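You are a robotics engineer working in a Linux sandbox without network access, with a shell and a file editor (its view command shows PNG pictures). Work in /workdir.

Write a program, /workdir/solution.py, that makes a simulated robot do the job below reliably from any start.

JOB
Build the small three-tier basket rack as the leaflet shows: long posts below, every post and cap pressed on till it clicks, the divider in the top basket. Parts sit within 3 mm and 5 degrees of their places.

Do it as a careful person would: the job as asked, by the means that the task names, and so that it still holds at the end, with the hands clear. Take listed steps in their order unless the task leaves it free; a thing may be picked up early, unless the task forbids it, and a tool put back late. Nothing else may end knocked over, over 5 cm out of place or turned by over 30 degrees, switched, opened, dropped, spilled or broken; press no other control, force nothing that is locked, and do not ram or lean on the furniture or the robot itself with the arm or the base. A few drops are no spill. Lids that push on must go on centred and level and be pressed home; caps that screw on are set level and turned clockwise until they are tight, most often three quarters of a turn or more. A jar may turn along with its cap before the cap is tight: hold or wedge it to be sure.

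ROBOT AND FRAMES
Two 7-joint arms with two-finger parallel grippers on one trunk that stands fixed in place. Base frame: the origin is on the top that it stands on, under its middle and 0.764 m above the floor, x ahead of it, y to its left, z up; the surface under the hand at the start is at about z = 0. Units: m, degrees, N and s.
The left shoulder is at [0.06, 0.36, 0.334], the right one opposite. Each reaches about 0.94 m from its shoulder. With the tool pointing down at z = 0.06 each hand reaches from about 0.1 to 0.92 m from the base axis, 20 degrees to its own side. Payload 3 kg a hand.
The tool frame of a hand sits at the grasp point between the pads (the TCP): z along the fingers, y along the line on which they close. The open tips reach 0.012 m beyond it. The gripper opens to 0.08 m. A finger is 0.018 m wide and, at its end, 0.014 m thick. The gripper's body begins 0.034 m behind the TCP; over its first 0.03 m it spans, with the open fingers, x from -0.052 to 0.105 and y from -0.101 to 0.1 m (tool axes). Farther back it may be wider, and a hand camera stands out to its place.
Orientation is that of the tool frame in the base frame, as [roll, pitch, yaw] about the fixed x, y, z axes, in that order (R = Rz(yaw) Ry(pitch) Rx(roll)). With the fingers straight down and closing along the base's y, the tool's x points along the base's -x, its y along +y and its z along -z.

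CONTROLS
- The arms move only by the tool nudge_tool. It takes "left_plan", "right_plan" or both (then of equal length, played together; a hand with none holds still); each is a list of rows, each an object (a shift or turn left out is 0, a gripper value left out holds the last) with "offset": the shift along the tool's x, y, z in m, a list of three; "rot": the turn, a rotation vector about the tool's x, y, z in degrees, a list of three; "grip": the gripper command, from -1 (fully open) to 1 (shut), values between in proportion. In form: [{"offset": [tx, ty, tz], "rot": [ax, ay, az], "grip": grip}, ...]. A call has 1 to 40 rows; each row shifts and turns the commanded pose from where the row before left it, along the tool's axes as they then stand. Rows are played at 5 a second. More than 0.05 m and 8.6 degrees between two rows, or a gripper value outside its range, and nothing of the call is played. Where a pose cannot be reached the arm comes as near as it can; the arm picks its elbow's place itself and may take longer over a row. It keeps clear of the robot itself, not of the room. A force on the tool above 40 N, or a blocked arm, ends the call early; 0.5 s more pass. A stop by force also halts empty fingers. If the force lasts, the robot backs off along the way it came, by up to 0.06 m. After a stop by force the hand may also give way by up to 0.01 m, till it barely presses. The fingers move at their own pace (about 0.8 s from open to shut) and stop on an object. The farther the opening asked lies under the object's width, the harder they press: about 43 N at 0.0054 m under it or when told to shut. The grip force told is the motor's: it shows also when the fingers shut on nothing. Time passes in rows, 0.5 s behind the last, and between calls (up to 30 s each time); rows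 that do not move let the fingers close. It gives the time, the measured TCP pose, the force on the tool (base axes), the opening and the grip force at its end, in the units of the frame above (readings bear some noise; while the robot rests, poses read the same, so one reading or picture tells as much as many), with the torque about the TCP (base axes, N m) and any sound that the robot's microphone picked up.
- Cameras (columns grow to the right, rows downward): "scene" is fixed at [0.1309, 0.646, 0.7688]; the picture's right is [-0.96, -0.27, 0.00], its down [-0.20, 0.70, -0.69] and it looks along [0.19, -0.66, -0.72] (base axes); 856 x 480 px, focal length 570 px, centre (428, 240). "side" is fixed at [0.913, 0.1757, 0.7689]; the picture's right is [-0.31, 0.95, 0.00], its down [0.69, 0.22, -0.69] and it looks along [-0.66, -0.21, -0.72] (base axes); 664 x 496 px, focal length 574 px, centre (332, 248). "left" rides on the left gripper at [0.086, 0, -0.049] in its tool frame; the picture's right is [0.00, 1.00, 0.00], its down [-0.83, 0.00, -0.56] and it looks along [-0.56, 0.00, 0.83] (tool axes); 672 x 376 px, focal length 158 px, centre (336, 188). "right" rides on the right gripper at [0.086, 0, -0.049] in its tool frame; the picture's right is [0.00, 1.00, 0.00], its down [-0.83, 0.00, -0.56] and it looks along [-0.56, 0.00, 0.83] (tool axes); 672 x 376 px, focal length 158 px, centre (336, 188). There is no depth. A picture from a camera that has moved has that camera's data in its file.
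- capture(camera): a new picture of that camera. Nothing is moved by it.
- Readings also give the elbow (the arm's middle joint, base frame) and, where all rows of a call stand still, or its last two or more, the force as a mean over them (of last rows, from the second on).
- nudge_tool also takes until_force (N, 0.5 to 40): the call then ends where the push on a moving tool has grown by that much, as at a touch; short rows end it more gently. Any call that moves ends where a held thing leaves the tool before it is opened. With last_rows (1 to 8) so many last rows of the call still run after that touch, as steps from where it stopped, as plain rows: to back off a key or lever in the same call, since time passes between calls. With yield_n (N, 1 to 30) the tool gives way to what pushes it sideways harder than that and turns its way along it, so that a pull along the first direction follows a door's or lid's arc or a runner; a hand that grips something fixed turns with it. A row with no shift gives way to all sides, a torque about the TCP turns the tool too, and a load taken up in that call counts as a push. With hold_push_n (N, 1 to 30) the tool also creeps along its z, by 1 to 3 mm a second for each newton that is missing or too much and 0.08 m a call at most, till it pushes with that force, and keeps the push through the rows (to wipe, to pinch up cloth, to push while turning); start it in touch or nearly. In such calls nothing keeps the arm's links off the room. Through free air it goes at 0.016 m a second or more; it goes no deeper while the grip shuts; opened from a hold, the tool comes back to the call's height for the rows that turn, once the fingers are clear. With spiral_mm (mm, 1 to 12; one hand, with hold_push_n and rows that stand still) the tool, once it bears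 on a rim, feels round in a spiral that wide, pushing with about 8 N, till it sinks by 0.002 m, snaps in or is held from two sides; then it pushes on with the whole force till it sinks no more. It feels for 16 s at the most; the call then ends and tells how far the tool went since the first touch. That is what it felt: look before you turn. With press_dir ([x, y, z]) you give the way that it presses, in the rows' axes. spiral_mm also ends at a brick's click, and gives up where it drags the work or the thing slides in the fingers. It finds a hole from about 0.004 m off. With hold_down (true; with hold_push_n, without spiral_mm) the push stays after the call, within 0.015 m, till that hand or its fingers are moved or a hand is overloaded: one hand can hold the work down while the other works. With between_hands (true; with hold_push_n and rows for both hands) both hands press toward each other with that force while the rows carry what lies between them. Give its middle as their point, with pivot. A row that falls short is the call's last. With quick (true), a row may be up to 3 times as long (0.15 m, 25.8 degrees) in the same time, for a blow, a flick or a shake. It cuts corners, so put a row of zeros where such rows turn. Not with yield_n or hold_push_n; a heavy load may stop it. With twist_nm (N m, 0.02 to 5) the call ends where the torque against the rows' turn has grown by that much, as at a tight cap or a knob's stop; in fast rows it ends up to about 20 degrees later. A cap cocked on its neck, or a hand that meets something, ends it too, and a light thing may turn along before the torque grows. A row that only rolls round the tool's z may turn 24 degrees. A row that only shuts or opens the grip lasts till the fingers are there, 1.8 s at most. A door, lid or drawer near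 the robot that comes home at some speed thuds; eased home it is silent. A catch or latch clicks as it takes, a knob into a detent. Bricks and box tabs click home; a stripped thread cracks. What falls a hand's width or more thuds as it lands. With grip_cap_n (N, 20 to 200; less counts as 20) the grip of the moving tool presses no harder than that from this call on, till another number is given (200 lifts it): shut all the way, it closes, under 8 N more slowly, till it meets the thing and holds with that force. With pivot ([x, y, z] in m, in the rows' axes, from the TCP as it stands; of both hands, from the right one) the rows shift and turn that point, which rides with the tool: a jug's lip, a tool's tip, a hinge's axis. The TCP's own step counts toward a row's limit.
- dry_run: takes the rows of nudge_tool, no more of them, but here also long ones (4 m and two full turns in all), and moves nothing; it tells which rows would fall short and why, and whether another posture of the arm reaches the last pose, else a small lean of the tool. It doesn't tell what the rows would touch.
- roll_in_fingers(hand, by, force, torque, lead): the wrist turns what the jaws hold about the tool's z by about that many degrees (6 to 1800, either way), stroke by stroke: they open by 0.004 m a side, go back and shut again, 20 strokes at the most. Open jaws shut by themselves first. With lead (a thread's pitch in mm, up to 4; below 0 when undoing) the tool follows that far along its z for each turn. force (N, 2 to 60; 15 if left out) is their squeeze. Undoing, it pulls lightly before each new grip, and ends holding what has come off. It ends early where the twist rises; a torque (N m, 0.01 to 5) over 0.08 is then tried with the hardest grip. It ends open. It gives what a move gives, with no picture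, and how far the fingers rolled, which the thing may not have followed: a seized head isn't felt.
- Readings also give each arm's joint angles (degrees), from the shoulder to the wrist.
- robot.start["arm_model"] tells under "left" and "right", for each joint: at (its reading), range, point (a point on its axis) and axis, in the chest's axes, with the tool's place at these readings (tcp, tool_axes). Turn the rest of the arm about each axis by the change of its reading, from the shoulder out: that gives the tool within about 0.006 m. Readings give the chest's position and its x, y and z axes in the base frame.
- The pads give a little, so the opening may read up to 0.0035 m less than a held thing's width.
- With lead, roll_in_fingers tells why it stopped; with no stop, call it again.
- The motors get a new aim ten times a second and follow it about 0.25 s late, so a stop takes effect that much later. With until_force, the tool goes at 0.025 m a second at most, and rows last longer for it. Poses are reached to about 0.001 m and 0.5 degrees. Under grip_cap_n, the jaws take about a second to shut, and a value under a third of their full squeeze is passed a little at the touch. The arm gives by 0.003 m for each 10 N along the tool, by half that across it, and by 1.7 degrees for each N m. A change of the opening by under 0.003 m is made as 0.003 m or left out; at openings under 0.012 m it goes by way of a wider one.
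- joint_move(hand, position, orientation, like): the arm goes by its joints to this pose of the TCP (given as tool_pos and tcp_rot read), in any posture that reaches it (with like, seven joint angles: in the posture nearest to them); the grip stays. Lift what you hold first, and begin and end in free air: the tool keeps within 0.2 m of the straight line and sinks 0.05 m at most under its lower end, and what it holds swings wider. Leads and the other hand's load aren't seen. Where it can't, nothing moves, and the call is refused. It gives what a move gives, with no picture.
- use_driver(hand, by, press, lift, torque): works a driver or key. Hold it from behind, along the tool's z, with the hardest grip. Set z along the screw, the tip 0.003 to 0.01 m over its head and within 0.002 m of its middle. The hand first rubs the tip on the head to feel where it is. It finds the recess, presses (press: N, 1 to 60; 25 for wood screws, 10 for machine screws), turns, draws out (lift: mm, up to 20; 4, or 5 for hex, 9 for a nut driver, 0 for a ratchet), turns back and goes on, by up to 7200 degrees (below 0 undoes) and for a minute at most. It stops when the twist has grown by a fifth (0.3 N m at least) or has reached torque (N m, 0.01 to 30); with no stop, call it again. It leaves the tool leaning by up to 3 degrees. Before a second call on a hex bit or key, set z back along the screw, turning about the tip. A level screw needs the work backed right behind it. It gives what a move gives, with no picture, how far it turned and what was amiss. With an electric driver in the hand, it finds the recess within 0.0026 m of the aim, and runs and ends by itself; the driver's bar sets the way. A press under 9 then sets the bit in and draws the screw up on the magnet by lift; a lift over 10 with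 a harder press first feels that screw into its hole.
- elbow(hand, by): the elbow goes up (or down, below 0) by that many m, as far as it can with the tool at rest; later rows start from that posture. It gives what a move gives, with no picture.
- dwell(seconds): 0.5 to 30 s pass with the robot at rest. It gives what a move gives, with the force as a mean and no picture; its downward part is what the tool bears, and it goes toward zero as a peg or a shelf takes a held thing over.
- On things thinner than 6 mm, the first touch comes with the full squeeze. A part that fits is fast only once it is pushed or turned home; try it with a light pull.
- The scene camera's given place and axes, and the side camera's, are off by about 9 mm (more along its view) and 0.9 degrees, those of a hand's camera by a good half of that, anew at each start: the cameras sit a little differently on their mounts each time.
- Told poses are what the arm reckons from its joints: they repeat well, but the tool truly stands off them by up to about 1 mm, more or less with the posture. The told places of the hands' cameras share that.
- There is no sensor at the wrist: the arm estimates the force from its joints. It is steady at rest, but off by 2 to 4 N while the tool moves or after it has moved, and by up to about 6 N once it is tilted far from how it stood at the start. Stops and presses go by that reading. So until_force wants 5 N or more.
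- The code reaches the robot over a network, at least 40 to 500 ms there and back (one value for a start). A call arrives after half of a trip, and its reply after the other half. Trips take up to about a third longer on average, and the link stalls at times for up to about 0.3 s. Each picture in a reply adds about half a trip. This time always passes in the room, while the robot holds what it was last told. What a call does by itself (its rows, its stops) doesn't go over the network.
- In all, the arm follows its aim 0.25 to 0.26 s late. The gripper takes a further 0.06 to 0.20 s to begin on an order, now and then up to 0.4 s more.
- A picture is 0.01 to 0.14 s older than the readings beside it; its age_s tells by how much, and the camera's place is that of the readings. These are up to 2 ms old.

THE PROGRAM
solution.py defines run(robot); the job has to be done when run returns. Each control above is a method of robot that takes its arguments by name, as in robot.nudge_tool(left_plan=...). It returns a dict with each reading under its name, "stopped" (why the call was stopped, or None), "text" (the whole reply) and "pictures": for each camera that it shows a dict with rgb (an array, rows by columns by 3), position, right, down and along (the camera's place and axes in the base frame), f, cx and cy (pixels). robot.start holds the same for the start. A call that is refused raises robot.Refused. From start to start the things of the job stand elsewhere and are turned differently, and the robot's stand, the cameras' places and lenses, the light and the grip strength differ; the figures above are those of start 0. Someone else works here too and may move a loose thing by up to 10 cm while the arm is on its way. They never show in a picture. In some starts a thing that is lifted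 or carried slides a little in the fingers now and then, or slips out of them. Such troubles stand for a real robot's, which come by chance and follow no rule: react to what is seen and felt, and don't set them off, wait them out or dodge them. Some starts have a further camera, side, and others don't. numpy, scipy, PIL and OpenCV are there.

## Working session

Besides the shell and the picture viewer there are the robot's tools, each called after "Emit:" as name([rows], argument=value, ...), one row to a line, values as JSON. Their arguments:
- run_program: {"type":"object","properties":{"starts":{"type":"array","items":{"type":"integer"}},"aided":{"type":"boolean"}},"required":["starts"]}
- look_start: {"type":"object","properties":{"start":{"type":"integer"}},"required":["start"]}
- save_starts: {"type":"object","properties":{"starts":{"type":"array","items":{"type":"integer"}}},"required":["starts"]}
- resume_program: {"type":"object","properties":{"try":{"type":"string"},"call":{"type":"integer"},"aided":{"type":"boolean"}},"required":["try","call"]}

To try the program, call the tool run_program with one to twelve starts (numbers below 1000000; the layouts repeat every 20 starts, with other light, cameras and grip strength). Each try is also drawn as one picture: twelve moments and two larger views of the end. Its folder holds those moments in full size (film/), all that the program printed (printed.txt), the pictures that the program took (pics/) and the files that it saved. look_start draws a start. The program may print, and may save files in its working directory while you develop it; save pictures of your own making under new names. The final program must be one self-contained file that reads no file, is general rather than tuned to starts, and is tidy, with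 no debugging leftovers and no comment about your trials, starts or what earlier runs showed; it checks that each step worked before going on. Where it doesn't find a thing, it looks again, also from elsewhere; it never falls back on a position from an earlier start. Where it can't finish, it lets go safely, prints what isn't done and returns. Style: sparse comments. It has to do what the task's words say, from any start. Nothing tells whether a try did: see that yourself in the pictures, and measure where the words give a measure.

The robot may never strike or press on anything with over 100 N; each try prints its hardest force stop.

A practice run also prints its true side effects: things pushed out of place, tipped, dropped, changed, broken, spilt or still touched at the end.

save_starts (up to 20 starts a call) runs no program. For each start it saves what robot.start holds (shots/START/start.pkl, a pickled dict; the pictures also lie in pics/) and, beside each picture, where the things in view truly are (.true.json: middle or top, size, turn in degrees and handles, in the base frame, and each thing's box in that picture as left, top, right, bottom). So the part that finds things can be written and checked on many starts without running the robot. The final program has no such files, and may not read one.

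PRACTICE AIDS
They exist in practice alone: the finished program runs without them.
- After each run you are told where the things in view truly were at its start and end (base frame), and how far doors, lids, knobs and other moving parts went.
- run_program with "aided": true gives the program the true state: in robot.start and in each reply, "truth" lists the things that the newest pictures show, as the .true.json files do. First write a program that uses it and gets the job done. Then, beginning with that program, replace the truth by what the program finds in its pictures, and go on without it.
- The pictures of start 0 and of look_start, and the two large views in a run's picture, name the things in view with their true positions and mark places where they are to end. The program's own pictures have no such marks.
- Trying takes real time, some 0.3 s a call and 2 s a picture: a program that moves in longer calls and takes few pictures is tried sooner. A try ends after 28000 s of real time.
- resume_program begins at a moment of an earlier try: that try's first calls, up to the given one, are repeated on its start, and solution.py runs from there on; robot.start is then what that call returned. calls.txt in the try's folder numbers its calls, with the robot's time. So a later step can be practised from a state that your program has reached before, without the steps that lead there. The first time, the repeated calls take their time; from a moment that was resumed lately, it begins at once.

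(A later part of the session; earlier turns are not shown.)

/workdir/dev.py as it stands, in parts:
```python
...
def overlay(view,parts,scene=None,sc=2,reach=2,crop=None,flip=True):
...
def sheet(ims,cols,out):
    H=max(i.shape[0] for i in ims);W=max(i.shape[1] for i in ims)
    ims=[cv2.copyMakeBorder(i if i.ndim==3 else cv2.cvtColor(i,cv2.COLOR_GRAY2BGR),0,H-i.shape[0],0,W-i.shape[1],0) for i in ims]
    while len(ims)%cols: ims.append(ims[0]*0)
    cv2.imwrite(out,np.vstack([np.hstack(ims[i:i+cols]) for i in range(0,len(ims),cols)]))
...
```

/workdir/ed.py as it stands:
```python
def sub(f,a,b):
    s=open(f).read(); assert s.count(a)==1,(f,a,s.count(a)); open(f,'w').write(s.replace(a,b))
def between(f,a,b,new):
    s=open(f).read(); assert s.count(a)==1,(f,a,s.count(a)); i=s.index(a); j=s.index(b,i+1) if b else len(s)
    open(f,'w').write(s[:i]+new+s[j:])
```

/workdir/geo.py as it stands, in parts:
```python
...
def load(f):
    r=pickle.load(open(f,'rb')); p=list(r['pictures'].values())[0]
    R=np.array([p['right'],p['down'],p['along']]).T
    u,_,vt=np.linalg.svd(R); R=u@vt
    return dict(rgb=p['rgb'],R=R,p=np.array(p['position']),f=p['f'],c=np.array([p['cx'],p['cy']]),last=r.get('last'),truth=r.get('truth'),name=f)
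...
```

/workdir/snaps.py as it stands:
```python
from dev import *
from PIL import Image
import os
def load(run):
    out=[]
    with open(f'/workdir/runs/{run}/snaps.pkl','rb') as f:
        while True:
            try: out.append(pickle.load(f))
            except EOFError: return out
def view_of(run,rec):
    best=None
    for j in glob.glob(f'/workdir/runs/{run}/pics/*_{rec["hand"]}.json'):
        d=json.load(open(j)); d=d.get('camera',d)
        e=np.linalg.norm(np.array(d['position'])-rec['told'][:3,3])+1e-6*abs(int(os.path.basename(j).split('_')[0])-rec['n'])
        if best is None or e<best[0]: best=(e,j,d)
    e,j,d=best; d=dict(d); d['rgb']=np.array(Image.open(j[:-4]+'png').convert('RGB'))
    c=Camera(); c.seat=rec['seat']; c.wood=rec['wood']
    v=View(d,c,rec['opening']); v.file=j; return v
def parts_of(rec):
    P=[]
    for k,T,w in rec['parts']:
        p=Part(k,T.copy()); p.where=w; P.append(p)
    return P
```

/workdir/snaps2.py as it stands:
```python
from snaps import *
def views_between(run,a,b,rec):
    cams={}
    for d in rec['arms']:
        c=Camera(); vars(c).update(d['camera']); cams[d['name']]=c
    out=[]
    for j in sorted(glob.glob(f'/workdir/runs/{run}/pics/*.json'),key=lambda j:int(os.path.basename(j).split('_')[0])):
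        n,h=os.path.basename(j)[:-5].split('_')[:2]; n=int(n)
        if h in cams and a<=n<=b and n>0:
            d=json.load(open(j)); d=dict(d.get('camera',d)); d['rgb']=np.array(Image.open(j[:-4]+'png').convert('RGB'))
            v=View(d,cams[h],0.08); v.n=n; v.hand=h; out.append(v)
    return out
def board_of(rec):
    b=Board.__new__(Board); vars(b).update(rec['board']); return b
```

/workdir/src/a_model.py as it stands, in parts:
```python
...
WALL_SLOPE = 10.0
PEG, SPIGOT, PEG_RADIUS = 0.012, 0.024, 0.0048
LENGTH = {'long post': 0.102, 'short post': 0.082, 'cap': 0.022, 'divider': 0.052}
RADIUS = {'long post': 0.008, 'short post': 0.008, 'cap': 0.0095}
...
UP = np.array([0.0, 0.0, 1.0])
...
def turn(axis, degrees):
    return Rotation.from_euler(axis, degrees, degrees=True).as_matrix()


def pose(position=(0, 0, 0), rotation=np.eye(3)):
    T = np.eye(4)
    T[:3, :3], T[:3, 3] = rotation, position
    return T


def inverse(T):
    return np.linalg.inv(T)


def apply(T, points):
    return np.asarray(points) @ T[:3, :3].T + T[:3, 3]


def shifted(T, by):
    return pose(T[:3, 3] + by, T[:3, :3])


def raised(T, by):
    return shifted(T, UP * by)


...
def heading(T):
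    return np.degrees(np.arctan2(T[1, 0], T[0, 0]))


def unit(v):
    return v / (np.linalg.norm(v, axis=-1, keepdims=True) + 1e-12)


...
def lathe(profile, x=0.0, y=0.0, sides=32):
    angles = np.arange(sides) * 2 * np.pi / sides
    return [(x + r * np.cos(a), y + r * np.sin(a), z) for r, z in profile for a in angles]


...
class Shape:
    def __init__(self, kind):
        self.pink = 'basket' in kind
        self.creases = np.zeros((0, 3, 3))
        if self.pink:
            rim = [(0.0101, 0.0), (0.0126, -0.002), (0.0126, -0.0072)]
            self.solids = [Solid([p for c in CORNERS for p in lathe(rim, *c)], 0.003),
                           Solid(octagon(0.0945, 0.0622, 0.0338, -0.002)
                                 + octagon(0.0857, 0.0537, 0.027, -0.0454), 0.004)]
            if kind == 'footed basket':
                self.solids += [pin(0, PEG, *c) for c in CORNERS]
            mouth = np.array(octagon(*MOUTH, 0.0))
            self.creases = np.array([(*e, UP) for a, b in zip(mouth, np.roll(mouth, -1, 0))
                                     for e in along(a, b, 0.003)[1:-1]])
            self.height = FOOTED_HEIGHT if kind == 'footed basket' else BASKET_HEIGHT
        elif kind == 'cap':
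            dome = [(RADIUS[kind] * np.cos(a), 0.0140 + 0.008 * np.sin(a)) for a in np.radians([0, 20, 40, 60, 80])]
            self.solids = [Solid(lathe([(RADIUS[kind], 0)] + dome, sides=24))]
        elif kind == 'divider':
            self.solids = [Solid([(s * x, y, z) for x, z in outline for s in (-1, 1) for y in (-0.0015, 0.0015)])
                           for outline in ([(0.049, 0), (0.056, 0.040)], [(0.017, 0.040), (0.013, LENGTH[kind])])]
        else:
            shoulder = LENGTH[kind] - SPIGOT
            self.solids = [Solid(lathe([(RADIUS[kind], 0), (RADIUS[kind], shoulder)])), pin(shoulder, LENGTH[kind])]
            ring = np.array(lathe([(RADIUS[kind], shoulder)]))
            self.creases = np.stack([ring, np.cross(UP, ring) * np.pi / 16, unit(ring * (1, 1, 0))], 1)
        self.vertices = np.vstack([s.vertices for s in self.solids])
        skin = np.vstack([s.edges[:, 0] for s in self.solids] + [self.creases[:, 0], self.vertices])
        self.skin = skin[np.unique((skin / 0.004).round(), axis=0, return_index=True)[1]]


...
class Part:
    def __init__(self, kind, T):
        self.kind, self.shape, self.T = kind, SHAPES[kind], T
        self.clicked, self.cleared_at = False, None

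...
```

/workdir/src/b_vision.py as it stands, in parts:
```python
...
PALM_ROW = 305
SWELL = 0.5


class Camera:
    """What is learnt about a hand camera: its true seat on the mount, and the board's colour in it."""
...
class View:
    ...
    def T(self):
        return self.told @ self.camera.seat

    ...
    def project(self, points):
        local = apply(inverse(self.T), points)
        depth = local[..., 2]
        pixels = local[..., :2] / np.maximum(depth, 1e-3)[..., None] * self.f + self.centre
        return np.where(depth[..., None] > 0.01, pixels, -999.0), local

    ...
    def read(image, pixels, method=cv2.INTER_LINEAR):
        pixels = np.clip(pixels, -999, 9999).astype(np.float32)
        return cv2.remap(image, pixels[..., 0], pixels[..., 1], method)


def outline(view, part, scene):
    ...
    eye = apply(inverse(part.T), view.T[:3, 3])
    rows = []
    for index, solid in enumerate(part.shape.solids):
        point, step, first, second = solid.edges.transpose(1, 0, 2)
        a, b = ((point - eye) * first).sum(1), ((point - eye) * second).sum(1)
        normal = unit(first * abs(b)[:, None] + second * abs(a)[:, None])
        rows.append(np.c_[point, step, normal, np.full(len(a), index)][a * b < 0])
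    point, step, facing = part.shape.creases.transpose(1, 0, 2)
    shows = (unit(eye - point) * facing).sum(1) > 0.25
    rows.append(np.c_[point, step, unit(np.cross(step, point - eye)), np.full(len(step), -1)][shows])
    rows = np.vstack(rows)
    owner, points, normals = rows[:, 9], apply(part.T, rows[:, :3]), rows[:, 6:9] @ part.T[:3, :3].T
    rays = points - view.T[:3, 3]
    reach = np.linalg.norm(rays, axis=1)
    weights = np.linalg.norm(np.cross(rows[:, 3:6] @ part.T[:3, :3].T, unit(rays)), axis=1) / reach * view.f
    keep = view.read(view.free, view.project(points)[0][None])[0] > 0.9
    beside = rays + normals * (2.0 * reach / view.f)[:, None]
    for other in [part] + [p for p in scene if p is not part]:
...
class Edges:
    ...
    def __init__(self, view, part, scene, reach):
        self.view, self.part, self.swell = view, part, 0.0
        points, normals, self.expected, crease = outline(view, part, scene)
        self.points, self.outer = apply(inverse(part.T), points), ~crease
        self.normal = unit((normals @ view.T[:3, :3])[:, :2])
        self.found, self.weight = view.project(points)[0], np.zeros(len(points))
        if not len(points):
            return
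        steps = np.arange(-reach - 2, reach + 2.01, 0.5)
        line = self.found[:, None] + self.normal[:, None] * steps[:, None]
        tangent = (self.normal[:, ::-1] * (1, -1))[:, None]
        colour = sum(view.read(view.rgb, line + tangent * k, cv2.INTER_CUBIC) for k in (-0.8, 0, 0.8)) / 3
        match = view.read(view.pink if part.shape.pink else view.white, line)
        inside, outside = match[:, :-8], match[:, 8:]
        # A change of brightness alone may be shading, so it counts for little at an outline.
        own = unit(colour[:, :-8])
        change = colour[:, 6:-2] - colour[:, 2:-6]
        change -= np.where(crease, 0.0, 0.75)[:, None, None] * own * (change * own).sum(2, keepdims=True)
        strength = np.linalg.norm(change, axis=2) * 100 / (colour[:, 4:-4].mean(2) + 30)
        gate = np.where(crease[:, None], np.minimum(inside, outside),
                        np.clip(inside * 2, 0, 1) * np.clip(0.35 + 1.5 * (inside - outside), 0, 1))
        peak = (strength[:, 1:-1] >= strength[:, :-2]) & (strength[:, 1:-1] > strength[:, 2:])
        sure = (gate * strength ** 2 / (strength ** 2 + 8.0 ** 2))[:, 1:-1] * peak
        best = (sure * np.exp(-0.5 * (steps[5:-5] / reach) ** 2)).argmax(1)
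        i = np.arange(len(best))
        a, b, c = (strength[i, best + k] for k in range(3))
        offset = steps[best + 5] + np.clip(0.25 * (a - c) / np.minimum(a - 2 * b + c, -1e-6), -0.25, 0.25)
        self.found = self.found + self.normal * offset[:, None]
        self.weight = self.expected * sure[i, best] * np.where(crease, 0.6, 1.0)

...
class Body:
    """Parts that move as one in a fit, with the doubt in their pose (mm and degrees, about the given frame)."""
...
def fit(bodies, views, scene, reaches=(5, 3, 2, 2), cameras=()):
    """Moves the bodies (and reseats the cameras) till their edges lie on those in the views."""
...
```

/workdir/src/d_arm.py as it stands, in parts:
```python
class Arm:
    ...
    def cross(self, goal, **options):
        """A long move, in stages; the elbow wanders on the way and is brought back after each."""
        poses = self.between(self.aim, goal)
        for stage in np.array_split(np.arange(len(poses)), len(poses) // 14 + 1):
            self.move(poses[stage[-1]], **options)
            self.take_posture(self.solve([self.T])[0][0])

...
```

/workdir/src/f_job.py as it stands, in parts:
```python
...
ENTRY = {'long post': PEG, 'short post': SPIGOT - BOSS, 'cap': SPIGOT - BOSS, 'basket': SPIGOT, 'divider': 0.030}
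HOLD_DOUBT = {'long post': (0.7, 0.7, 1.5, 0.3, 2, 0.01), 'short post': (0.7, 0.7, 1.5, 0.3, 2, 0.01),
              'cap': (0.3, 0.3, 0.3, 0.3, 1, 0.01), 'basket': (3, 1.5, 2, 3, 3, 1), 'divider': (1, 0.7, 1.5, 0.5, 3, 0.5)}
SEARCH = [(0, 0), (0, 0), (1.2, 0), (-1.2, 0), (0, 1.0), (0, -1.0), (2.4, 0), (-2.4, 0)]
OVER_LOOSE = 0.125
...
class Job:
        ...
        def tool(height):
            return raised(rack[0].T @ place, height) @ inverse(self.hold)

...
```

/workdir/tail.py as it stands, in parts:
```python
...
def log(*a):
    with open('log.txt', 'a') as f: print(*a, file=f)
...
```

View /workdir/v/a.png

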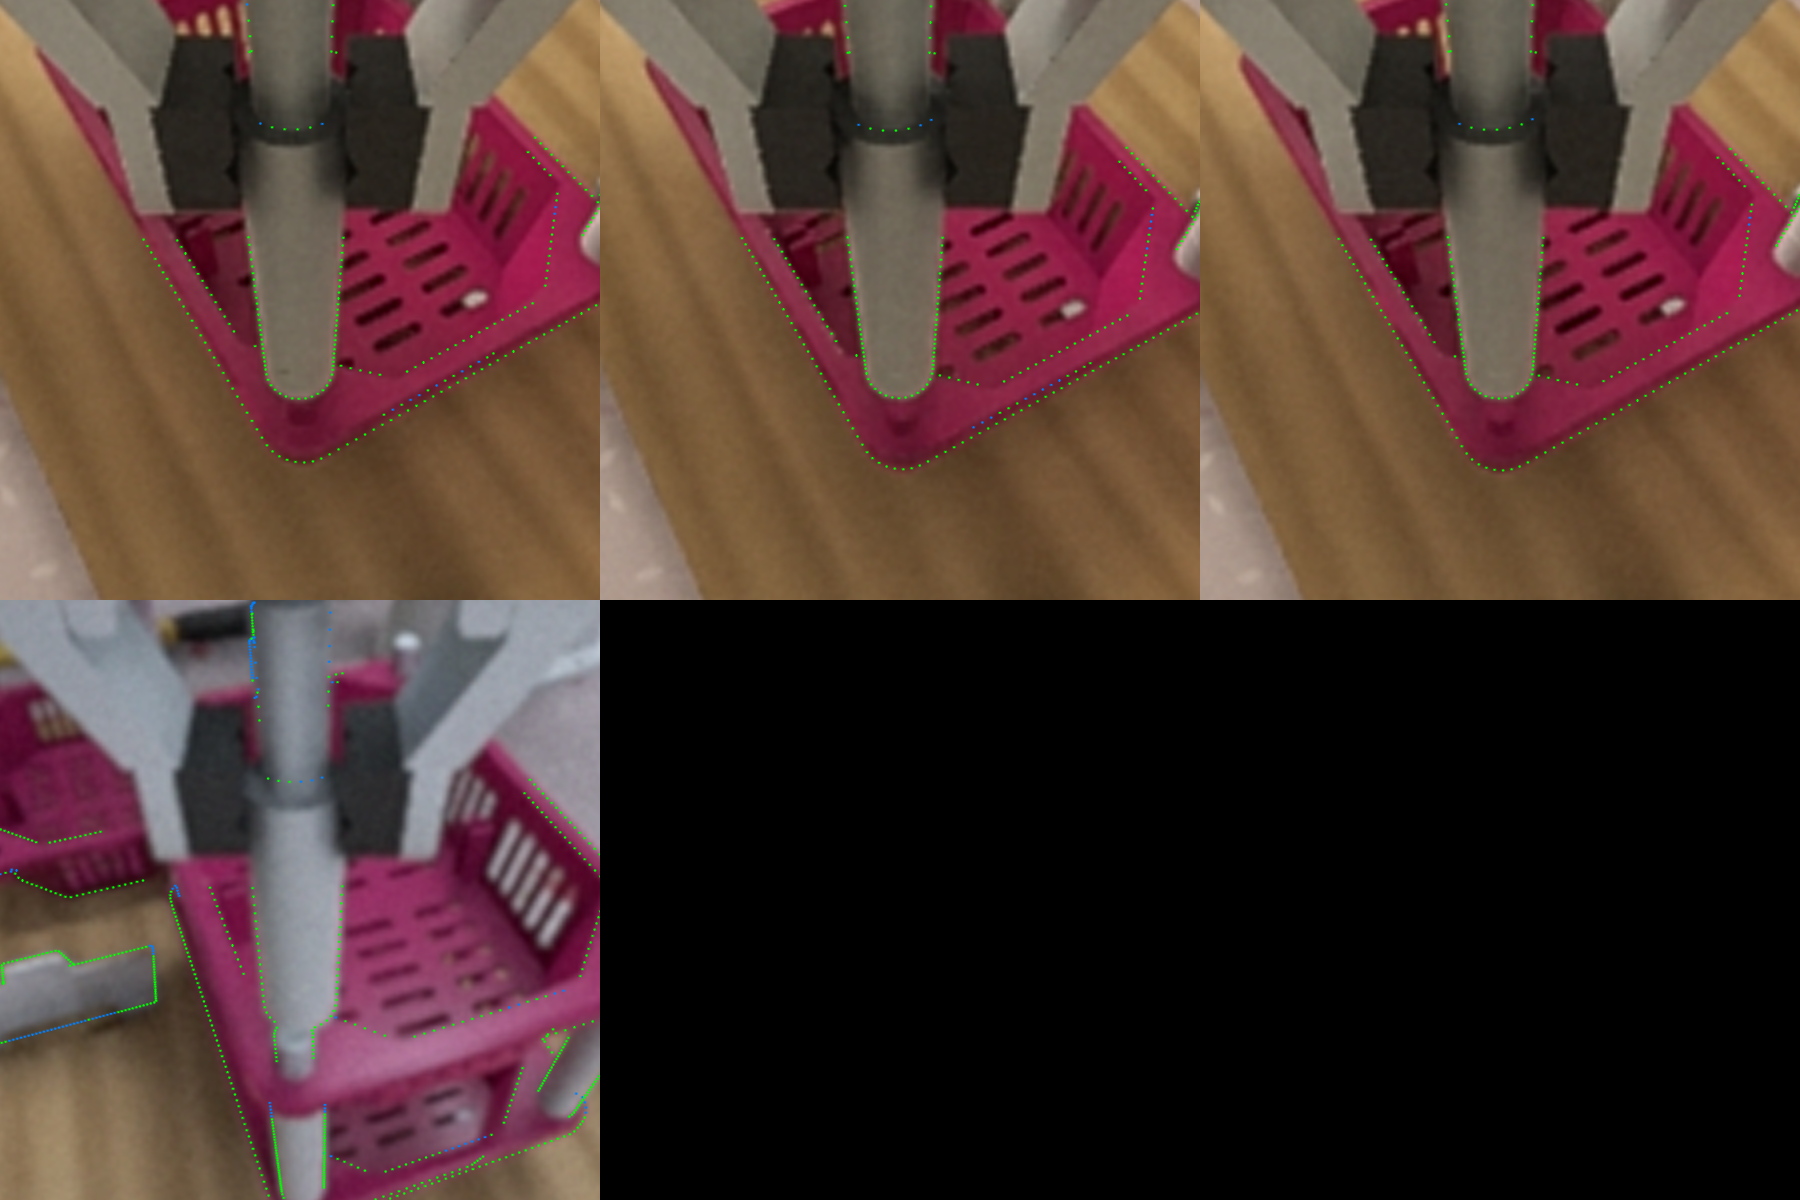

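```bash
cd /workdir; python3 - <<'EOF'
from ed import *
sub('src/b_vision.py',"""    shows = (unit(eye - point) * facing).sum(1) > 0.25
""","""    shows = ((unit(eye - point) * facing).sum(1) > 0.25) & (part.shape.pink or part.held)
""")
sub('src/b_vision.py',"""        gate = np.where(crease[:, None], np.minimum(inside, outside),
                        np.clip(inside * 2, 0, 1) * np.clip(0.35 + 1.5 * (inside - outside), 0, 1))
""","""        gate = np.clip(inside * 2, 0, 1) * np.clip(0.35 + 1.5 * (inside - outside), 0, 1)
        # The shoulder of a held post lies in the hand's shadow, so it is darker than the barrel below it.
        gate[crease] = (np.minimum(inside, outside) if part.shape.pink else outside * (change.sum(2) > 0))[crease]
""")
sub('src/a_model.py',"self.clicked, self.cleared_at = False, None","self.held, self.clicked, self.cleared_at = False, False, None")
EOF
cat > x3.py <<'EOF'
from snaps2 import *
# held part fits against truth
def cases(kinds,runs):
    for run in runs:
        hold=None
        for r in load(run):
            if r['tag']=='take': hold=r['hold']; k=0
            if r['tag']=='sight' and hold is not None and r['truth']:
                P=parts_of(r); h=[p for p in P if p.where=='held'][0]; k+=1
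                if h.kind in kinds and k==1:
                    c=[t for t in r['truth'] if NAMES.get(t['name'])==h.kind]
                    if c: yield run,r,P,h,hold,min(c,key=lambda t:np.linalg.norm(np.array(t['centre'])-h.middle))
if __name__=='__main__':
  rows=[]; ims=[]
  for run,r,P,h,hold,t in cases(('long post','short post'),[f'016_start{s}' for s in range(12)]):
    v=view_of(run,r); old=h.T.copy(); h.held=True; out=[]
    for dz in (0,-0.003,-0.006):
        h.T=v.tool@shifted(hold,(0,0,dz))
        fit([Body([h],(0.7,0.7,3,0.3,2,0.01),v.tool)],[v],P,(8,5,3,2,2))
        out.append(h.T.copy())
    h.T=out[0]; ax=v.tool[:3,:3]
    e=lambda T:(apply(T,(0,0,LENGTH[h.kind]/2))-t['centre'])@ax*1000
    rows.append(np.r_[e(old),e(out[0])]); spread=max(np.linalg.norm(T[:3,3]-out[0][:3,3]) for T in out)*1000
    if spread>0.5 or abs(e(out[0])).max()>1.3: print(run,r['n'],h.kind,e(old).round(1),e(out[0]).round(1),'spread',round(spread,1)); ims.append(overlay(v,P,P,sc=3,crop=(apply(h.T,(0,0,0.04)),70)))
  rows=np.array(rows); print(len(rows),rows.mean(0),rows.std(0))
  if ims: sheet(ims[:12],4,'v/a.png')
EOF
python3 x3.py
```

```text
016_start0 75 long post [-0.3 -0.3  1.4] [-0.6 -0.3  2.2] spread 7.6
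016_start0 101 long post [-0.   0.2  0.4] [-0.1  0.2  0.4] spread 4.0
016_start0 121 long post [-0.4  0.4 -0.6] [ 0.2  0.4 -3.3] spread 0.1
016_start0 149 long post [-0.7  0.1 -0.1] [-0.7  0.1 -0.1] spread 4.6
016_start0 336 short post [ 0.5 -1.4 -0.9] [ 0.5 -1.4 -1. ] spread 3.8
016_start0 371 short post [ 1.3  0.3 -2.6] [ 1.4  0.3 -2.7] spread 5.5
016_start1 78 long post [-0.1  0.4 -0.2] [-0.1  0.4 -0.3] spread 4.1
016_start1 106 long post [ 0.2  0.4 -0.6] [ 0.1  0.4 -0.5] spread 3.5
016_start1 130 long post [-0.4  0.4 -1.7] [-0.8  0.3 -0.1] spread 6.8
016_start1 156 long post [ 1.5  0.4 -1.2] [ 1.5  0.4 -1.2] spread 4.9
016_start2 79 long post [ 0.2 -1.   0.5] [ 0.4 -1.  -0.6] spread 4.6
016_start2 103 long post [ 0.4 -0.6  0.7] [ 0.3 -0.6  0.7] spread 6.4
016_start2 125 long post [-0.2 -0.3  0.9] [-0.2 -0.3  0.9] spread 4.1
016_start2 149 long post [-1.2 -0.8  2.2] [-1.2 -0.8  2.2] spread 5.5
016_start2 342 short post [ 0.1  1.  -0.5] [ 0.1  1.  -0.6] spread 4.8
016_start2 372 short post [-1.4 -0.3  0.5] [-1.4 -0.3  0.6] spread 3.3
016_start2 405 short post [-0.5 -0.7 -1.5] [-0.7 -0.8 -0.4] spread 2.8
016_start2 433 short post [-0.3 -0.  -0.3] [-0.2 -0.  -0.3] spread 4.1
016_start3 98 long post [-0.7  0.3 -0.2] [-0.9  0.3  0.6] spread 6.1
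016_start3 119 long post [-0.4  0.2 -0. ] [-0.5  0.2  0. ] spread 6.9
016_start3 147 long post [ 1.   0.5 -0.3] [ 0.9  0.4 -0. ] spread 3.8
016_start4 97 long post [-0.4  0.1 -0.4] [-0.4  0.1 -0.2] spread 4.9
016_start4 131 long post [-0.8  0.2  0.4] [-0.8  0.2  0.4] spread 4.1
016_start4 155 long post [0.4 0.2 1.6] [ 1.1  0.3 -1.7] spread 1.7
016_start4 183 long post [-1.  -0.4  0.2] [-1.1 -0.4  0.3] spread 5.2
016_start4 361 short post [0.3 0.6 0.3] [0.3 0.6 0.3] spread 4.1
016_start4 394 short post [0.3 0.8 0. ] [ 0.4  0.8 -0.4] spread 3.0
016_start4 427 short post [-1.9  0.2  1.9] [-1.4  0.3 -0.6] spread 1.3
016_start4 456 short post [ 0.9  0.5 -0.4] [ 0.9  0.5 -0.5] spread 3.5
016_start5 121 long post [ 0.1  0.7 -0.5] [ 0.1  0.7 -0.4] spread 5.1
016_start5 227 long post [ 0.2  0.9 -0.9] [ 0.5  0.8 -1.9] spread 3.7
016_start5 249 long post [ 0.3  1.2 -1. ] [ 0.3  1.2 -0.9] spread 5.1
016_start6 119 long post [-0.2  1.6 -0.4] [-0.3  1.6 -0.3] spread 4.9
016_start6 179 long post [-0.1  0.2  2.2] [ 0.6  0.2 -1. ] spread 2.4
016_start6 220 long post [-0.6  0.9 -0.7] [-0.6  0.9 -0.8] spread 6.3
016_start7 122 long post [-0.2  0.3  0.9] [-0.2  0.3  0.8] spread 3.9
016_start7 171 long post [ 0.3  0.5 -2.6] [-0.2  0.5 -0.2] spread 6.0
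016_start7 191 long post [-0.5 -0.8  0.8] [-0.6 -0.8  1.1] spread 6.0
016_start7 211 long post [-0.1  0.1 -1.1] [-0.   0.1 -1.2] spread 4.7
016_start7 367 short post [-0.2 -0.5 -0.3] [-0.  -0.5 -0.7] spread 3.6
016_start7 414 short post [-0.4 -1.4  1. ] [-0.3 -1.4 -0.1] spread 4.8
016_start7 449 short post [0.2 1.1 1.1] [0.1 1.1 1.3] spread 4.6
016_start7 488 short post [-0.2  0.6  1.3] [-0.3  0.6  1.3] spread 7.0
016_start8 127 long post [-0.1  0.1 -1.1] [-0.6  0.1  1.2] spread 7.0
016_start8 147 long post [-0.9 -0.2 -0.5] [-0.9 -0.2 -0.4] spread 7.7
016_start8 167 long post [0.3 0.5 0.8] [ 0.5  0.6 -0.7] spread 3.8
016_start8 188 long post [-1.5  0.7  0.1] [-1.6  0.7  0.2] spread 6.5
016_start8 394 short post [-0.3 -0.9 -1.1] [-0.3 -0.9 -1.3] spread 5.1
016_start8 426 short post [ 1.2 -0.7 -0.8] [ 1.3 -0.7 -0.8] spread 2.8
016_start8 451 short post [-0.4  0.7  0.9] [ 0.1  0.6 -1.4] spread 0.1
016_start8 484 short post [ 1.3 -0.3  1.1] [ 1.5 -0.4 -0.1] spread 4.2
016_start9 102 long post [-1.2  0.1  1.1] [-1.   0.1 -0. ] spread 4.1
016_start9 128 long post [-0.9  0.3 -0.9] [-1.2  0.3  0.7] spread 6.0
016_start9 151 long post [0.5 0.8 0.5] [0.5 0.8 0.2] spread 4.5
016_start9 176 long post [-1.   1.   0.4] [-1.2  1.   1.1] spread 6.7
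016_start10 103 long post [-0.1 -0.3 -0.5] [-0.2 -0.3 -0.3] spread 5.6
016_start10 123 long post [ 0.9 -0.3  0. ] [ 0.9 -0.2 -0. ] spread 5.0
016_start10 149 long post [-1.8  0.4 -0.6] [-1.8  0.4 -0.7] spread 3.8
016_start10 178 long post [-0.2 -0.1  0.1] [ 0.1 -0.1 -1.4] spread 5.0
016_start10 309 short post [1.  0.6 0.2] [ 1.1  0.6 -0.3] spread 2.2
016_start10 336 short post [ 0.3 -1.3 -1.2] [ 0.1 -1.3  0.2] spread 4.3
016_start10 381 short post [-1.6  0.7  0.5] [-1.7  0.7  0.7] spread 4.2
016_start10 414 short post [ 1.   0.6 -1.2] [ 0.9  0.6 -1.1] spread 7.2
016_start11 117 long post [ 0.7  0.5 -0.2] [0.6 0.5 0.2] spread 5.6
016_start11 145 long post [ 0.9  0.5 -0.2] [ 0.8  0.5 -0.3] spread 6.1
016_start11 171 long post [ 0.2  0.2 -0.4] [ 0.2  0.2 -0.4] spread 3.9
016_start11 198 long post [-0.6  0.1 -0.4] [-1.   0.1  1. ] spread 4.5
016_start11 354 short post [-0.2 -1.  -0.4] [-0.3 -1.  -0.4] spread 6.8
016_start11 389 short post [ 0.9  0.1 -1. ] [ 0.8  0.1 -0.8] spread 5.0
016_start11 423 short post [-0.9  0.9 -0.6] [-0.9  0.9 -0.6] spread 3.2
016_start11 457 short post [ 0.5  0.6 -0. ] [ 0.8  0.6 -1.3] spread 4.8
71 [-0.1   0.16 -0.09 -0.08  0.16 -0.21] [0.75 0.63 0.96 0.8  0.63 0.95]
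```

```bash
cd /workdir; python3 - <<'EOF'
from ed import *
sub('src/b_vision.py',"outside * (change.sum(2) > 0)","inside * (change.sum(2) < 0)")
EOF
python3 x3.py
```

```text
016_start0 75 long post [-0.3 -0.3  1.4] [-0.4 -0.3  1.5] spread 5.5
016_start0 101 long post [-0.   0.2  0.4] [-0.3  0.2  1.6] spread 10.3
016_start0 121 long post [-0.4  0.4 -0.6] [-0.7  0.3  0.8] spread 8.0
016_start0 149 long post [-0.7  0.1 -0.1] [-1.   0.1  1.1] spread 6.0
016_start0 336 short post [ 0.5 -1.4 -0.9] [ 0.3 -1.3  0.5] spread 4.0
016_start0 371 short post [ 1.3  0.3 -2.6] [0.7 0.3 1.4] spread 5.6
016_start1 78 long post [-0.1  0.4 -0.2] [-0.4  0.4  1.5] spread 12.6
016_start1 106 long post [ 0.2  0.4 -0.6] [-0.3  0.4  1.4] spread 10.4
016_start1 130 long post [-0.4  0.4 -1.7] [-0.6  0.3 -0.9] spread 5.5
016_start1 156 long post [ 1.5  0.4 -1.2] [0.8 0.5 1. ] spread 8.9
016_start2 79 long post [ 0.2 -1.   0.5] [ 0.3 -1.   0. ] spread 4.0
016_start2 103 long post [ 0.4 -0.6  0.7] [ 0.  -0.6  1.9] spread 7.2
016_start2 125 long post [-0.2 -0.3  0.9] [-0.5 -0.3  2. ] spread 7.1
016_start2 149 long post [-1.2 -0.8  2.2] [-1.6 -0.8  3.3] spread 6.8
016_start2 342 short post [ 0.1  1.  -0.5] [-0.2  1.   0.8] spread 6.1
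016_start2 372 short post [-1.4 -0.3  0.5] [-1.7 -0.3  2.1] spread 4.7
016_start2 405 short post [-0.5 -0.7 -1.5] [-1.1 -0.8  1.8] spread 8.5
016_start2 433 short post [-0.3 -0.  -0.3] [-0.5 -0.   1.1] spread 3.4
016_start3 98 long post [-0.7  0.3 -0.2] [-1.2  0.3  1.9] spread 6.8
016_start3 119 long post [-0.4  0.2 -0. ] [-0.8  0.2  1.2] spread 12.1
016_start3 147 long post [ 1.   0.5 -0.3] [0.7 0.4 1.2] spread 7.3
016_start4 97 long post [-0.4  0.1 -0.4] [-0.7  0.1  1.2] spread 8.0
016_start4 131 long post [-0.8  0.2  0.4] [-1.1  0.2  1.8] spread 8.5
016_start4 155 long post [0.4 0.2 1.6] [0.3 0.2 1.7] spread 8.6
016_start4 183 long post [-1.  -0.4  0.2] [-1.5 -0.4  2. ] spread 8.2
016_start4 361 short post [0.3 0.6 0.3] [0.1 0.6 1.4] spread 4.0
016_start4 394 short post [0.3 0.8 0. ] [-0.2  0.8  2.1] spread 6.3
016_start4 427 short post [-1.9  0.2  1.9] [-2.3  0.1  3.1] spread 6.9
016_start4 456 short post [ 0.9  0.5 -0.4] [0.5 0.5 1.1] spread 2.6
016_start5 121 long post [ 0.1  0.7 -0.5] [ 0.1  0.7 -0.5] spread 5.4
016_start5 227 long post [ 0.2  0.9 -0.9] [ 0.3  0.9 -0.9] spread 7.3
016_start5 249 long post [ 0.3  1.2 -1. ] [ 0.6  1.1 -2.4] spread 5.1
016_start6 119 long post [-0.2  1.6 -0.4] [-0.1  1.6 -0.9] spread 5.0
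016_start6 179 long post [-0.1  0.2  2.2] [-0.2  0.2  2.3] spread 10.8
016_start6 220 long post [-0.6  0.9 -0.7] [-1.   0.9  1. ] spread 6.5
016_start7 122 long post [-0.2  0.3  0.9] [-0.6  0.3  2.2] spread 9.5
016_start7 171 long post [ 0.3  0.5 -2.6] [-0.7  0.6  1.2] spread 8.0
016_start7 191 long post [-0.5 -0.8  0.8] [-0.9 -0.7  2.4] spread 6.3
016_start7 211 long post [-0.1  0.1 -1.1] [-0.6  0.1  1.1] spread 9.2
016_start7 367 short post [-0.2 -0.5 -0.3] [-0.3 -0.4  1.6] spread 5.1
016_start7 414 short post [-0.4 -1.4  1. ] [-0.5 -1.3  1.2] spread 5.1
016_start7 449 short post [0.2 1.1 1.1] [-0.1  1.2  2.3] spread 9.2
016_start7 488 short post [-0.2  0.6  1.3] [-0.7  0.6  3. ] spread 6.3
016_start8 127 long post [-0.1  0.1 -1.1] [-0.5  0.1  0.6] spread 6.1
016_start8 147 long post [-0.9 -0.2 -0.5] [-1.2 -0.2  0.8] spread 11.6
016_start8 167 long post [0.3 0.5 0.8] [0.2 0.5 0.8] spread 8.0
016_start8 188 long post [-1.5  0.7  0.1] [-2.   0.7  1.7] spread 6.9
016_start8 394 short post [-0.3 -0.9 -1.1] [-0.6 -0.9  0.3] spread 5.4
016_start8 426 short post [ 1.2 -0.7 -0.8] [ 0.8 -0.7  0.8] spread 7.7
016_start8 451 short post [-0.4  0.7  0.9] [-0.5  0.7  0.9] spread 6.8
016_start8 484 short post [ 1.3 -0.3  1.1] [ 1.3 -0.3  1.1] spread 2.4
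016_start9 102 long post [-1.2  0.1  1.1] [-1.1  0.1  0.6] spread 5.6
016_start9 128 long post [-0.9  0.3 -0.9] [-1.5  0.4  2. ] spread 10.6
016_start9 151 long post [0.5 0.8 0.5] [0.1 0.8 2. ] spread 8.1
016_start9 176 long post [-1.   1.   0.4] [-1.4  1.   2. ] spread 9.0
016_start10 103 long post [-0.1 -0.3 -0.5] [-0.6 -0.4  1.2] spread 6.9
016_start10 123 long post [ 0.9 -0.3  0. ] [-0.1 -0.3  2.4] spread 10.2
016_start10 149 long post [-1.8  0.4 -0.6] [-2.4  0.4  1.6] spread 8.4
016_start10 178 long post [-0.2 -0.1  0.1] [-0.2 -0.1  0.2] spread 4.0
016_start10 309 short post [1.  0.6 0.2] [0.6 0.6 2. ] spread 2.8
016_start10 336 short post [ 0.3 -1.3 -1.2] [-0.  -1.3  1.2] spread 6.9
016_start10 381 short post [-1.6  0.7  0.5] [-1.9  0.6  1.7] spread 7.8
016_start10 414 short post [ 1.   0.6 -1.2] [0.6 0.6 0.1] spread 6.9
016_start11 117 long post [ 0.7  0.5 -0.2] [ 0.7  0.5 -0.5] spread 3.6
016_start11 145 long post [ 0.9  0.5 -0.2] [0.5 0.5 0.9] spread 8.5
016_start11 171 long post [ 0.2  0.2 -0.4] [-0.1  0.2  0.6] spread 7.7
016_start11 198 long post [-0.6  0.1 -0.4] [-1.2  0.1  2. ] spread 8.6
016_start11 354 short post [-0.2 -1.  -0.4] [-0.5 -0.9  0.7] spread 6.0
016_start11 389 short post [ 0.9  0.1 -1. ] [0.6 0.  0.4] spread 7.8
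016_start11 423 short post [-0.9  0.9 -0.6] [-1.5  0.8  1.9] spread 11.4
016_start11 457 short post [ 0.5  0.6 -0. ] [ 0.4  0.6 -0. ] spread 5.4
71 [-0.1   0.16 -0.09 -0.41  0.15  1.2 ] [0.75 0.63 0.96 0.8  0.62 0.99]
```

```bash
cd /workdir; cat > x4.py <<'EOF'
from x3 import *
ims=[]
for run,r,P,h,hold,t in cases(('long post','short post'),[f'016_start{s}' for s in range(12)]):
    v=view_of(run,r); L=LENGTH[h.kind]; ax=v.tool[:3,:3]
    T=v.tool@hold; T[:3,3]+=UP*(t['centre'][2]-apply(T,(0,0,L/2))[2])
    out=unit(ax[:,0]*(1,1,0)); side=np.cross(UP,out); s=apply(T,(0,0,L-SPIGOT))
    Z,Y=np.meshgrid(np.arange(0.012,-0.012,-0.0001),np.arange(-0.004,0.004,0.0001),indexing='ij')
    pts=s+Z[...,None]*UP+Y[...,None]*side+np.sqrt(0.008**2-Y**2)[...,None]*out
    im=np.clip(v.read(v.rgb,v.project(pts)[0],cv2.INTER_CUBIC),0,255)[...,::-1].astype(np.uint8).copy(); im[120,:10]=(0,0,255); im[120,-10:]=(0,0,255)
    cv2.putText(im,run[9:]+':'+str(r['n']),(0,235),0,0.4,(0,255,255),1); ims.append(im)
sheet(ims,24,'v/a.png')
EOF
python3 x4.py
```

```text
(no output)
```

View /workdir/v/a.png

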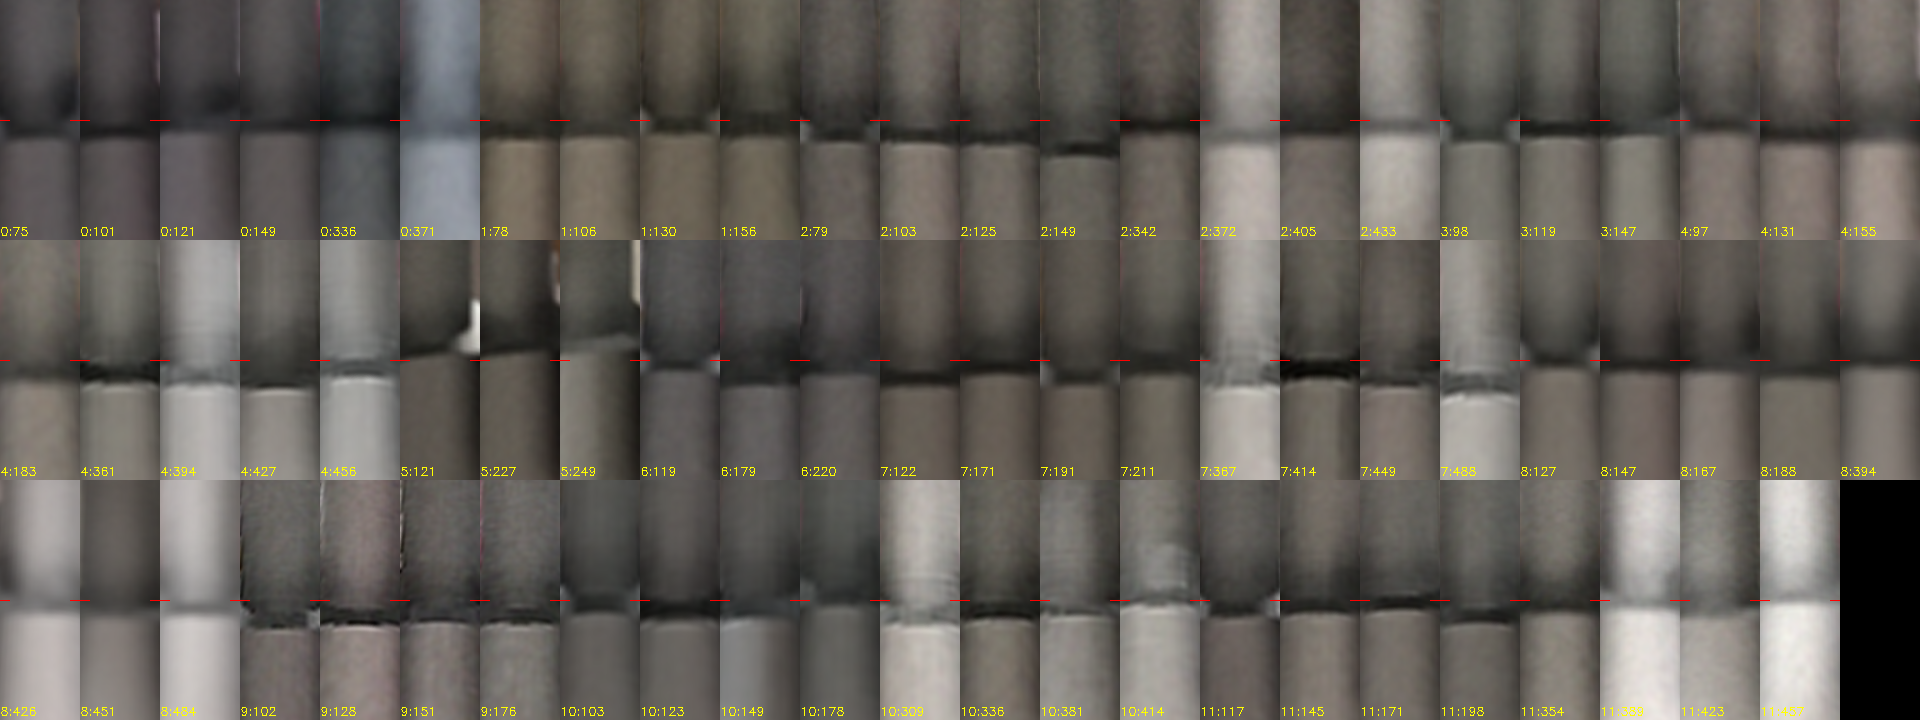

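```bash
cd /workdir; python3 - <<'EOF'
from ed import *
sub('src/b_vision.py',"""    shows = ((unit(eye - point) * facing).sum(1) > 0.25) & (part.shape.pink or part.held)
""","""    shows = (unit(eye - point) * facing).sum(1) > 0.25
""")
sub('src/b_vision.py',"""        # The shoulder of a held post lies in the hand's shadow, so it is darker than the barrel below it.
        gate[crease] = (np.minimum(inside, outside) if part.shape.pink else inside * (change.sum(2) < 0))[crease]
""","""        gate[crease] = np.minimum(inside, outside)[crease]
""")
sub('src/a_model.py',"self.held, self.clicked, self.cleared_at = False, False, None","self.clicked, self.cleared_at = False, None")
sub('src/a_model.py',"""            ring = np.array(lathe([(RADIUS[kind], shoulder)]))
            self.creases = np.stack([ring, np.cross(UP, ring) * np.pi / 16, unit(ring * (1, 1, 0))], 1)
""","")
s=open('src/b_vision.py').read()
s+='''

def slide(view, post):
    """How far along itself a held post is off: its shoulder, in the hand's shadow, ends in a step to light."""
    front = unit(apply(inverse(post.T), view.T[:3, 3]) * (1, 1, 0)) * RADIUS[post.kind]
    shifts = np.arange(-0.012, 0.006, 0.0001)
    heights = (LENGTH[post.kind] - SPIGOT - CHAMFER + shifts)[:, None] * UP
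    lines = np.array([turn('z', yaw) @ front + heights for yaw in range(-15, 16, 5)])
    light = np.log(view.read(view.rgb.mean(2), view.project(apply(post.T, lines))[0], cv2.INTER_CUBIC).mean(0) + 20)
    return shifts[ndimage.gaussian_filter1d(light, 5, order=1).argmin()]


def fit_held(view, part, scene):
    """Measures a part in the fingers, where it may have slid down or swung a little."""
    frame = pose(view.tool[:3, 3], turn('z', heading(view.tool)))
    for _ in range(2):
        if 'post' in part.kind:
            part.T = part.T @ pose(UP * slide(view, part))
        fit([Body([part], HOLD_DOUBT[part.kind], frame)], [view], scene, (5, 3, 2))
'''
s=s.replace("SWELL = 0.5\n","""SWELL = 0.5
HOLD_DOUBT = {'long post': (0.5, 0.5, 0.2, 0.3, 1.5, 0.01), 'short post': (0.5, 0.5, 0.2, 0.3, 1.5, 0.01),
              'cap': (0.2, 0.3, 1, 0.3, 1, 0.01), 'basket': (3, 1.5, 2, 3, 3, 1), 'divider': (1, 0.7, 1.5, 0.5, 3, 0.5)}
""")
open('src/b_vision.py','w').write(s)
between('src/f_job.py',"HOLD_DOUBT = {","SEARCH = ","")
sub('src/a_model.py',"PEG, SPIGOT, PEG_RADIUS = 0.012, 0.024, 0.0048","PEG, SPIGOT, PEG_RADIUS, CHAMFER = 0.012, 0.024, 0.0048, 0.0015")
EOF
cat > x3.py <<'EOF'
from snaps2 import *
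# held part fits against truth
def cases(kinds,runs,first=True):
    for run in runs:
        hold=None
        for r in load(run):
            if r['tag']=='take': hold=r['hold']; k=0
            if r['tag']=='sight' and hold is not None and r['truth']:
                P=parts_of(r); h=[p for p in P if p.where=='held'][0]; k+=1
                if h.kind in kinds and (k==1 or not first):
                    c=[t for t in r['truth'] if NAMES.get(t['name'])==h.kind]
                    if c: yield run,r,P,h,hold,min(c,key=lambda t:np.linalg.norm(np.array(t['centre'])-h.middle))
if __name__=='__main__':
 ims=[]
 for kinds in (('long post','short post'),('cap',),('basket',),('divider',)):
  rows=[]
  for run,r,P,h,hold,t in cases(kinds,[f'016_start{s}' for s in range(12) if s!=5]):
    v=view_of(run,r); old=h.T.copy(); out=[]
    for dz in (0,0.003,-0.002):
        h.T=raised(v.tool@hold,dz); fit_held(v,h,P); out.append(h.T.copy())
    h.T=out[0]; ax=turn('z',heading(v.tool)); mid=apply(inverse(h.T),h.middle)
    e=lambda T:(apply(T,mid)-t['centre'])@ax*1000
    rows.append(np.r_[e(old),e(out[0])]); spread=max(np.linalg.norm(T[:3,3]-out[0][:3,3]) for T in out)*1000
    if spread>1 or abs(e(out[0])).max()>1.7: print(run,r['n'],h.kind,e(old).round(1),e(out[0]).round(1),'spread',round(spread,1)); ims.append(overlay(v,P,P,sc=3,crop=(h.middle,70)))
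  rows=np.array(rows); print(kinds,len(rows),rows.mean(0),rows.std(0))
 if ims: sheet(ims[:12],4,'v/a.png')
EOF
python3 x3.py
```

```text
016_start2 149 long post [-1.2  0.8 -2.2] [-1.3  0.8 -2. ] spread 0.1
016_start4 427 short post [-2.2 -0.2 -1.6] [-2.2 -0.1 -1.4] spread 0.0
016_start7 488 short post [-0.2 -0.6 -1.3] [-0.3 -0.6 -1.8] spread 0.2
016_start10 149 long post [-1.8 -0.4  0.6] [-2.1 -0.4 -0.2] spread 0.0
('long post', 'short post') 68 [-0.12 -0.12  0.08 -0.25 -0.11 -0.19] [0.77 0.62 0.96 0.78 0.62 0.67]
016_start7 668 cap [1.6 0.4 0.9] [1.4 0.4 0.7] spread 3.8
016_start10 564 cap [-0.5 -0.4  1.8] [-0.5 -0.5  1.9] spread 0.1
('cap',) 20 [-0.06  0.04  0.09 -0.06  0.04  0.08] [0.8  0.72 0.64 0.76 0.74 0.62]
016_start2 504 basket [ 0.8  0.5 -0.7] [ 0.8  0.6 -0.7] spread 1.1
016_start7 300 basket [ 0.3 -0.9 -0.6] [ 0.3 -1.  -0.7] spread 1.9
016_start8 517 basket [ 1.3 -0.  -0.3] [ 1.3  0.  -0.3] spread 1.5
016_start9 257 basket [ 0.7  0.  -0.2] [ 0.5  0.1 -0.4] spread 1.7
('basket',) 14 [ 0.6   0.05 -0.1   0.6   0.13 -0.17] [0.53 0.49 0.51 0.54 0.64 0.55]
016_start4 665 divider [ 1.6 -0.7  0.8] [ 1.9 -0.8  1.2] spread 1.2
016_start8 752 divider [-0.7 -0.6  3.2] [-0.6 -0.6  3.6] spread 2.9
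016_start10 639 divider [ 0.4 -1.   1. ] [ 0.4 -1.   1. ] spread 1.1
016_start11 739 divider [-1.3 -1.3  3. ] [-1.3 -1.3  3.3] spread 3.0
('divider',) 4 [-0.01 -0.9   2.    0.1  -0.91  2.25] [1.1  0.28 1.13 1.21 0.28 1.16]
```

```bash
cd /workdir; sed -i 's/\[view\], scene, (5, 3, 2))/[view], scene, (8, 5, 3, 2))/' src/b_vision.py; python3 x3.py
```

```text
016_start2 149 long post [-1.2  0.8 -2.2] [-1.2  0.8 -2.1] spread 0.0
016_start4 427 short post [-2.2 -0.2 -1.6] [-2.2 -0.1 -1.4] spread 0.0
016_start10 149 long post [-1.8 -0.4  0.6] [-2.1 -0.4 -0.2] spread 0.0
('long post', 'short post') 68 [-0.12 -0.12  0.08 -0.24 -0.11 -0.19] [0.77 0.62 0.96 0.78 0.62 0.67]
016_start10 564 cap [-0.5 -0.4  1.8] [-0.5 -0.5  1.9] spread 0.1
('cap',) 20 [-0.06  0.04  0.09 -0.06  0.04  0.08] [0.8  0.72 0.64 0.76 0.73 0.62]
('basket',) 14 [ 0.6   0.05 -0.1   0.6   0.13 -0.17] [0.53 0.49 0.51 0.54 0.64 0.55]
016_start4 665 divider [ 1.6 -0.7  0.8] [ 2.  -0.7  1.2] spread 1.2
016_start8 752 divider [-0.7 -0.6  3.2] [-0.7 -0.6  3.6] spread 2.9
016_start11 739 divider [-1.3 -1.3  3. ] [-1.3 -1.3  3.2] spread 3.0
('divider',) 4 [-0.01 -0.9   2.    0.18 -0.91  2.34] [1.1  0.28 1.13 1.25 0.28 1.08]
```

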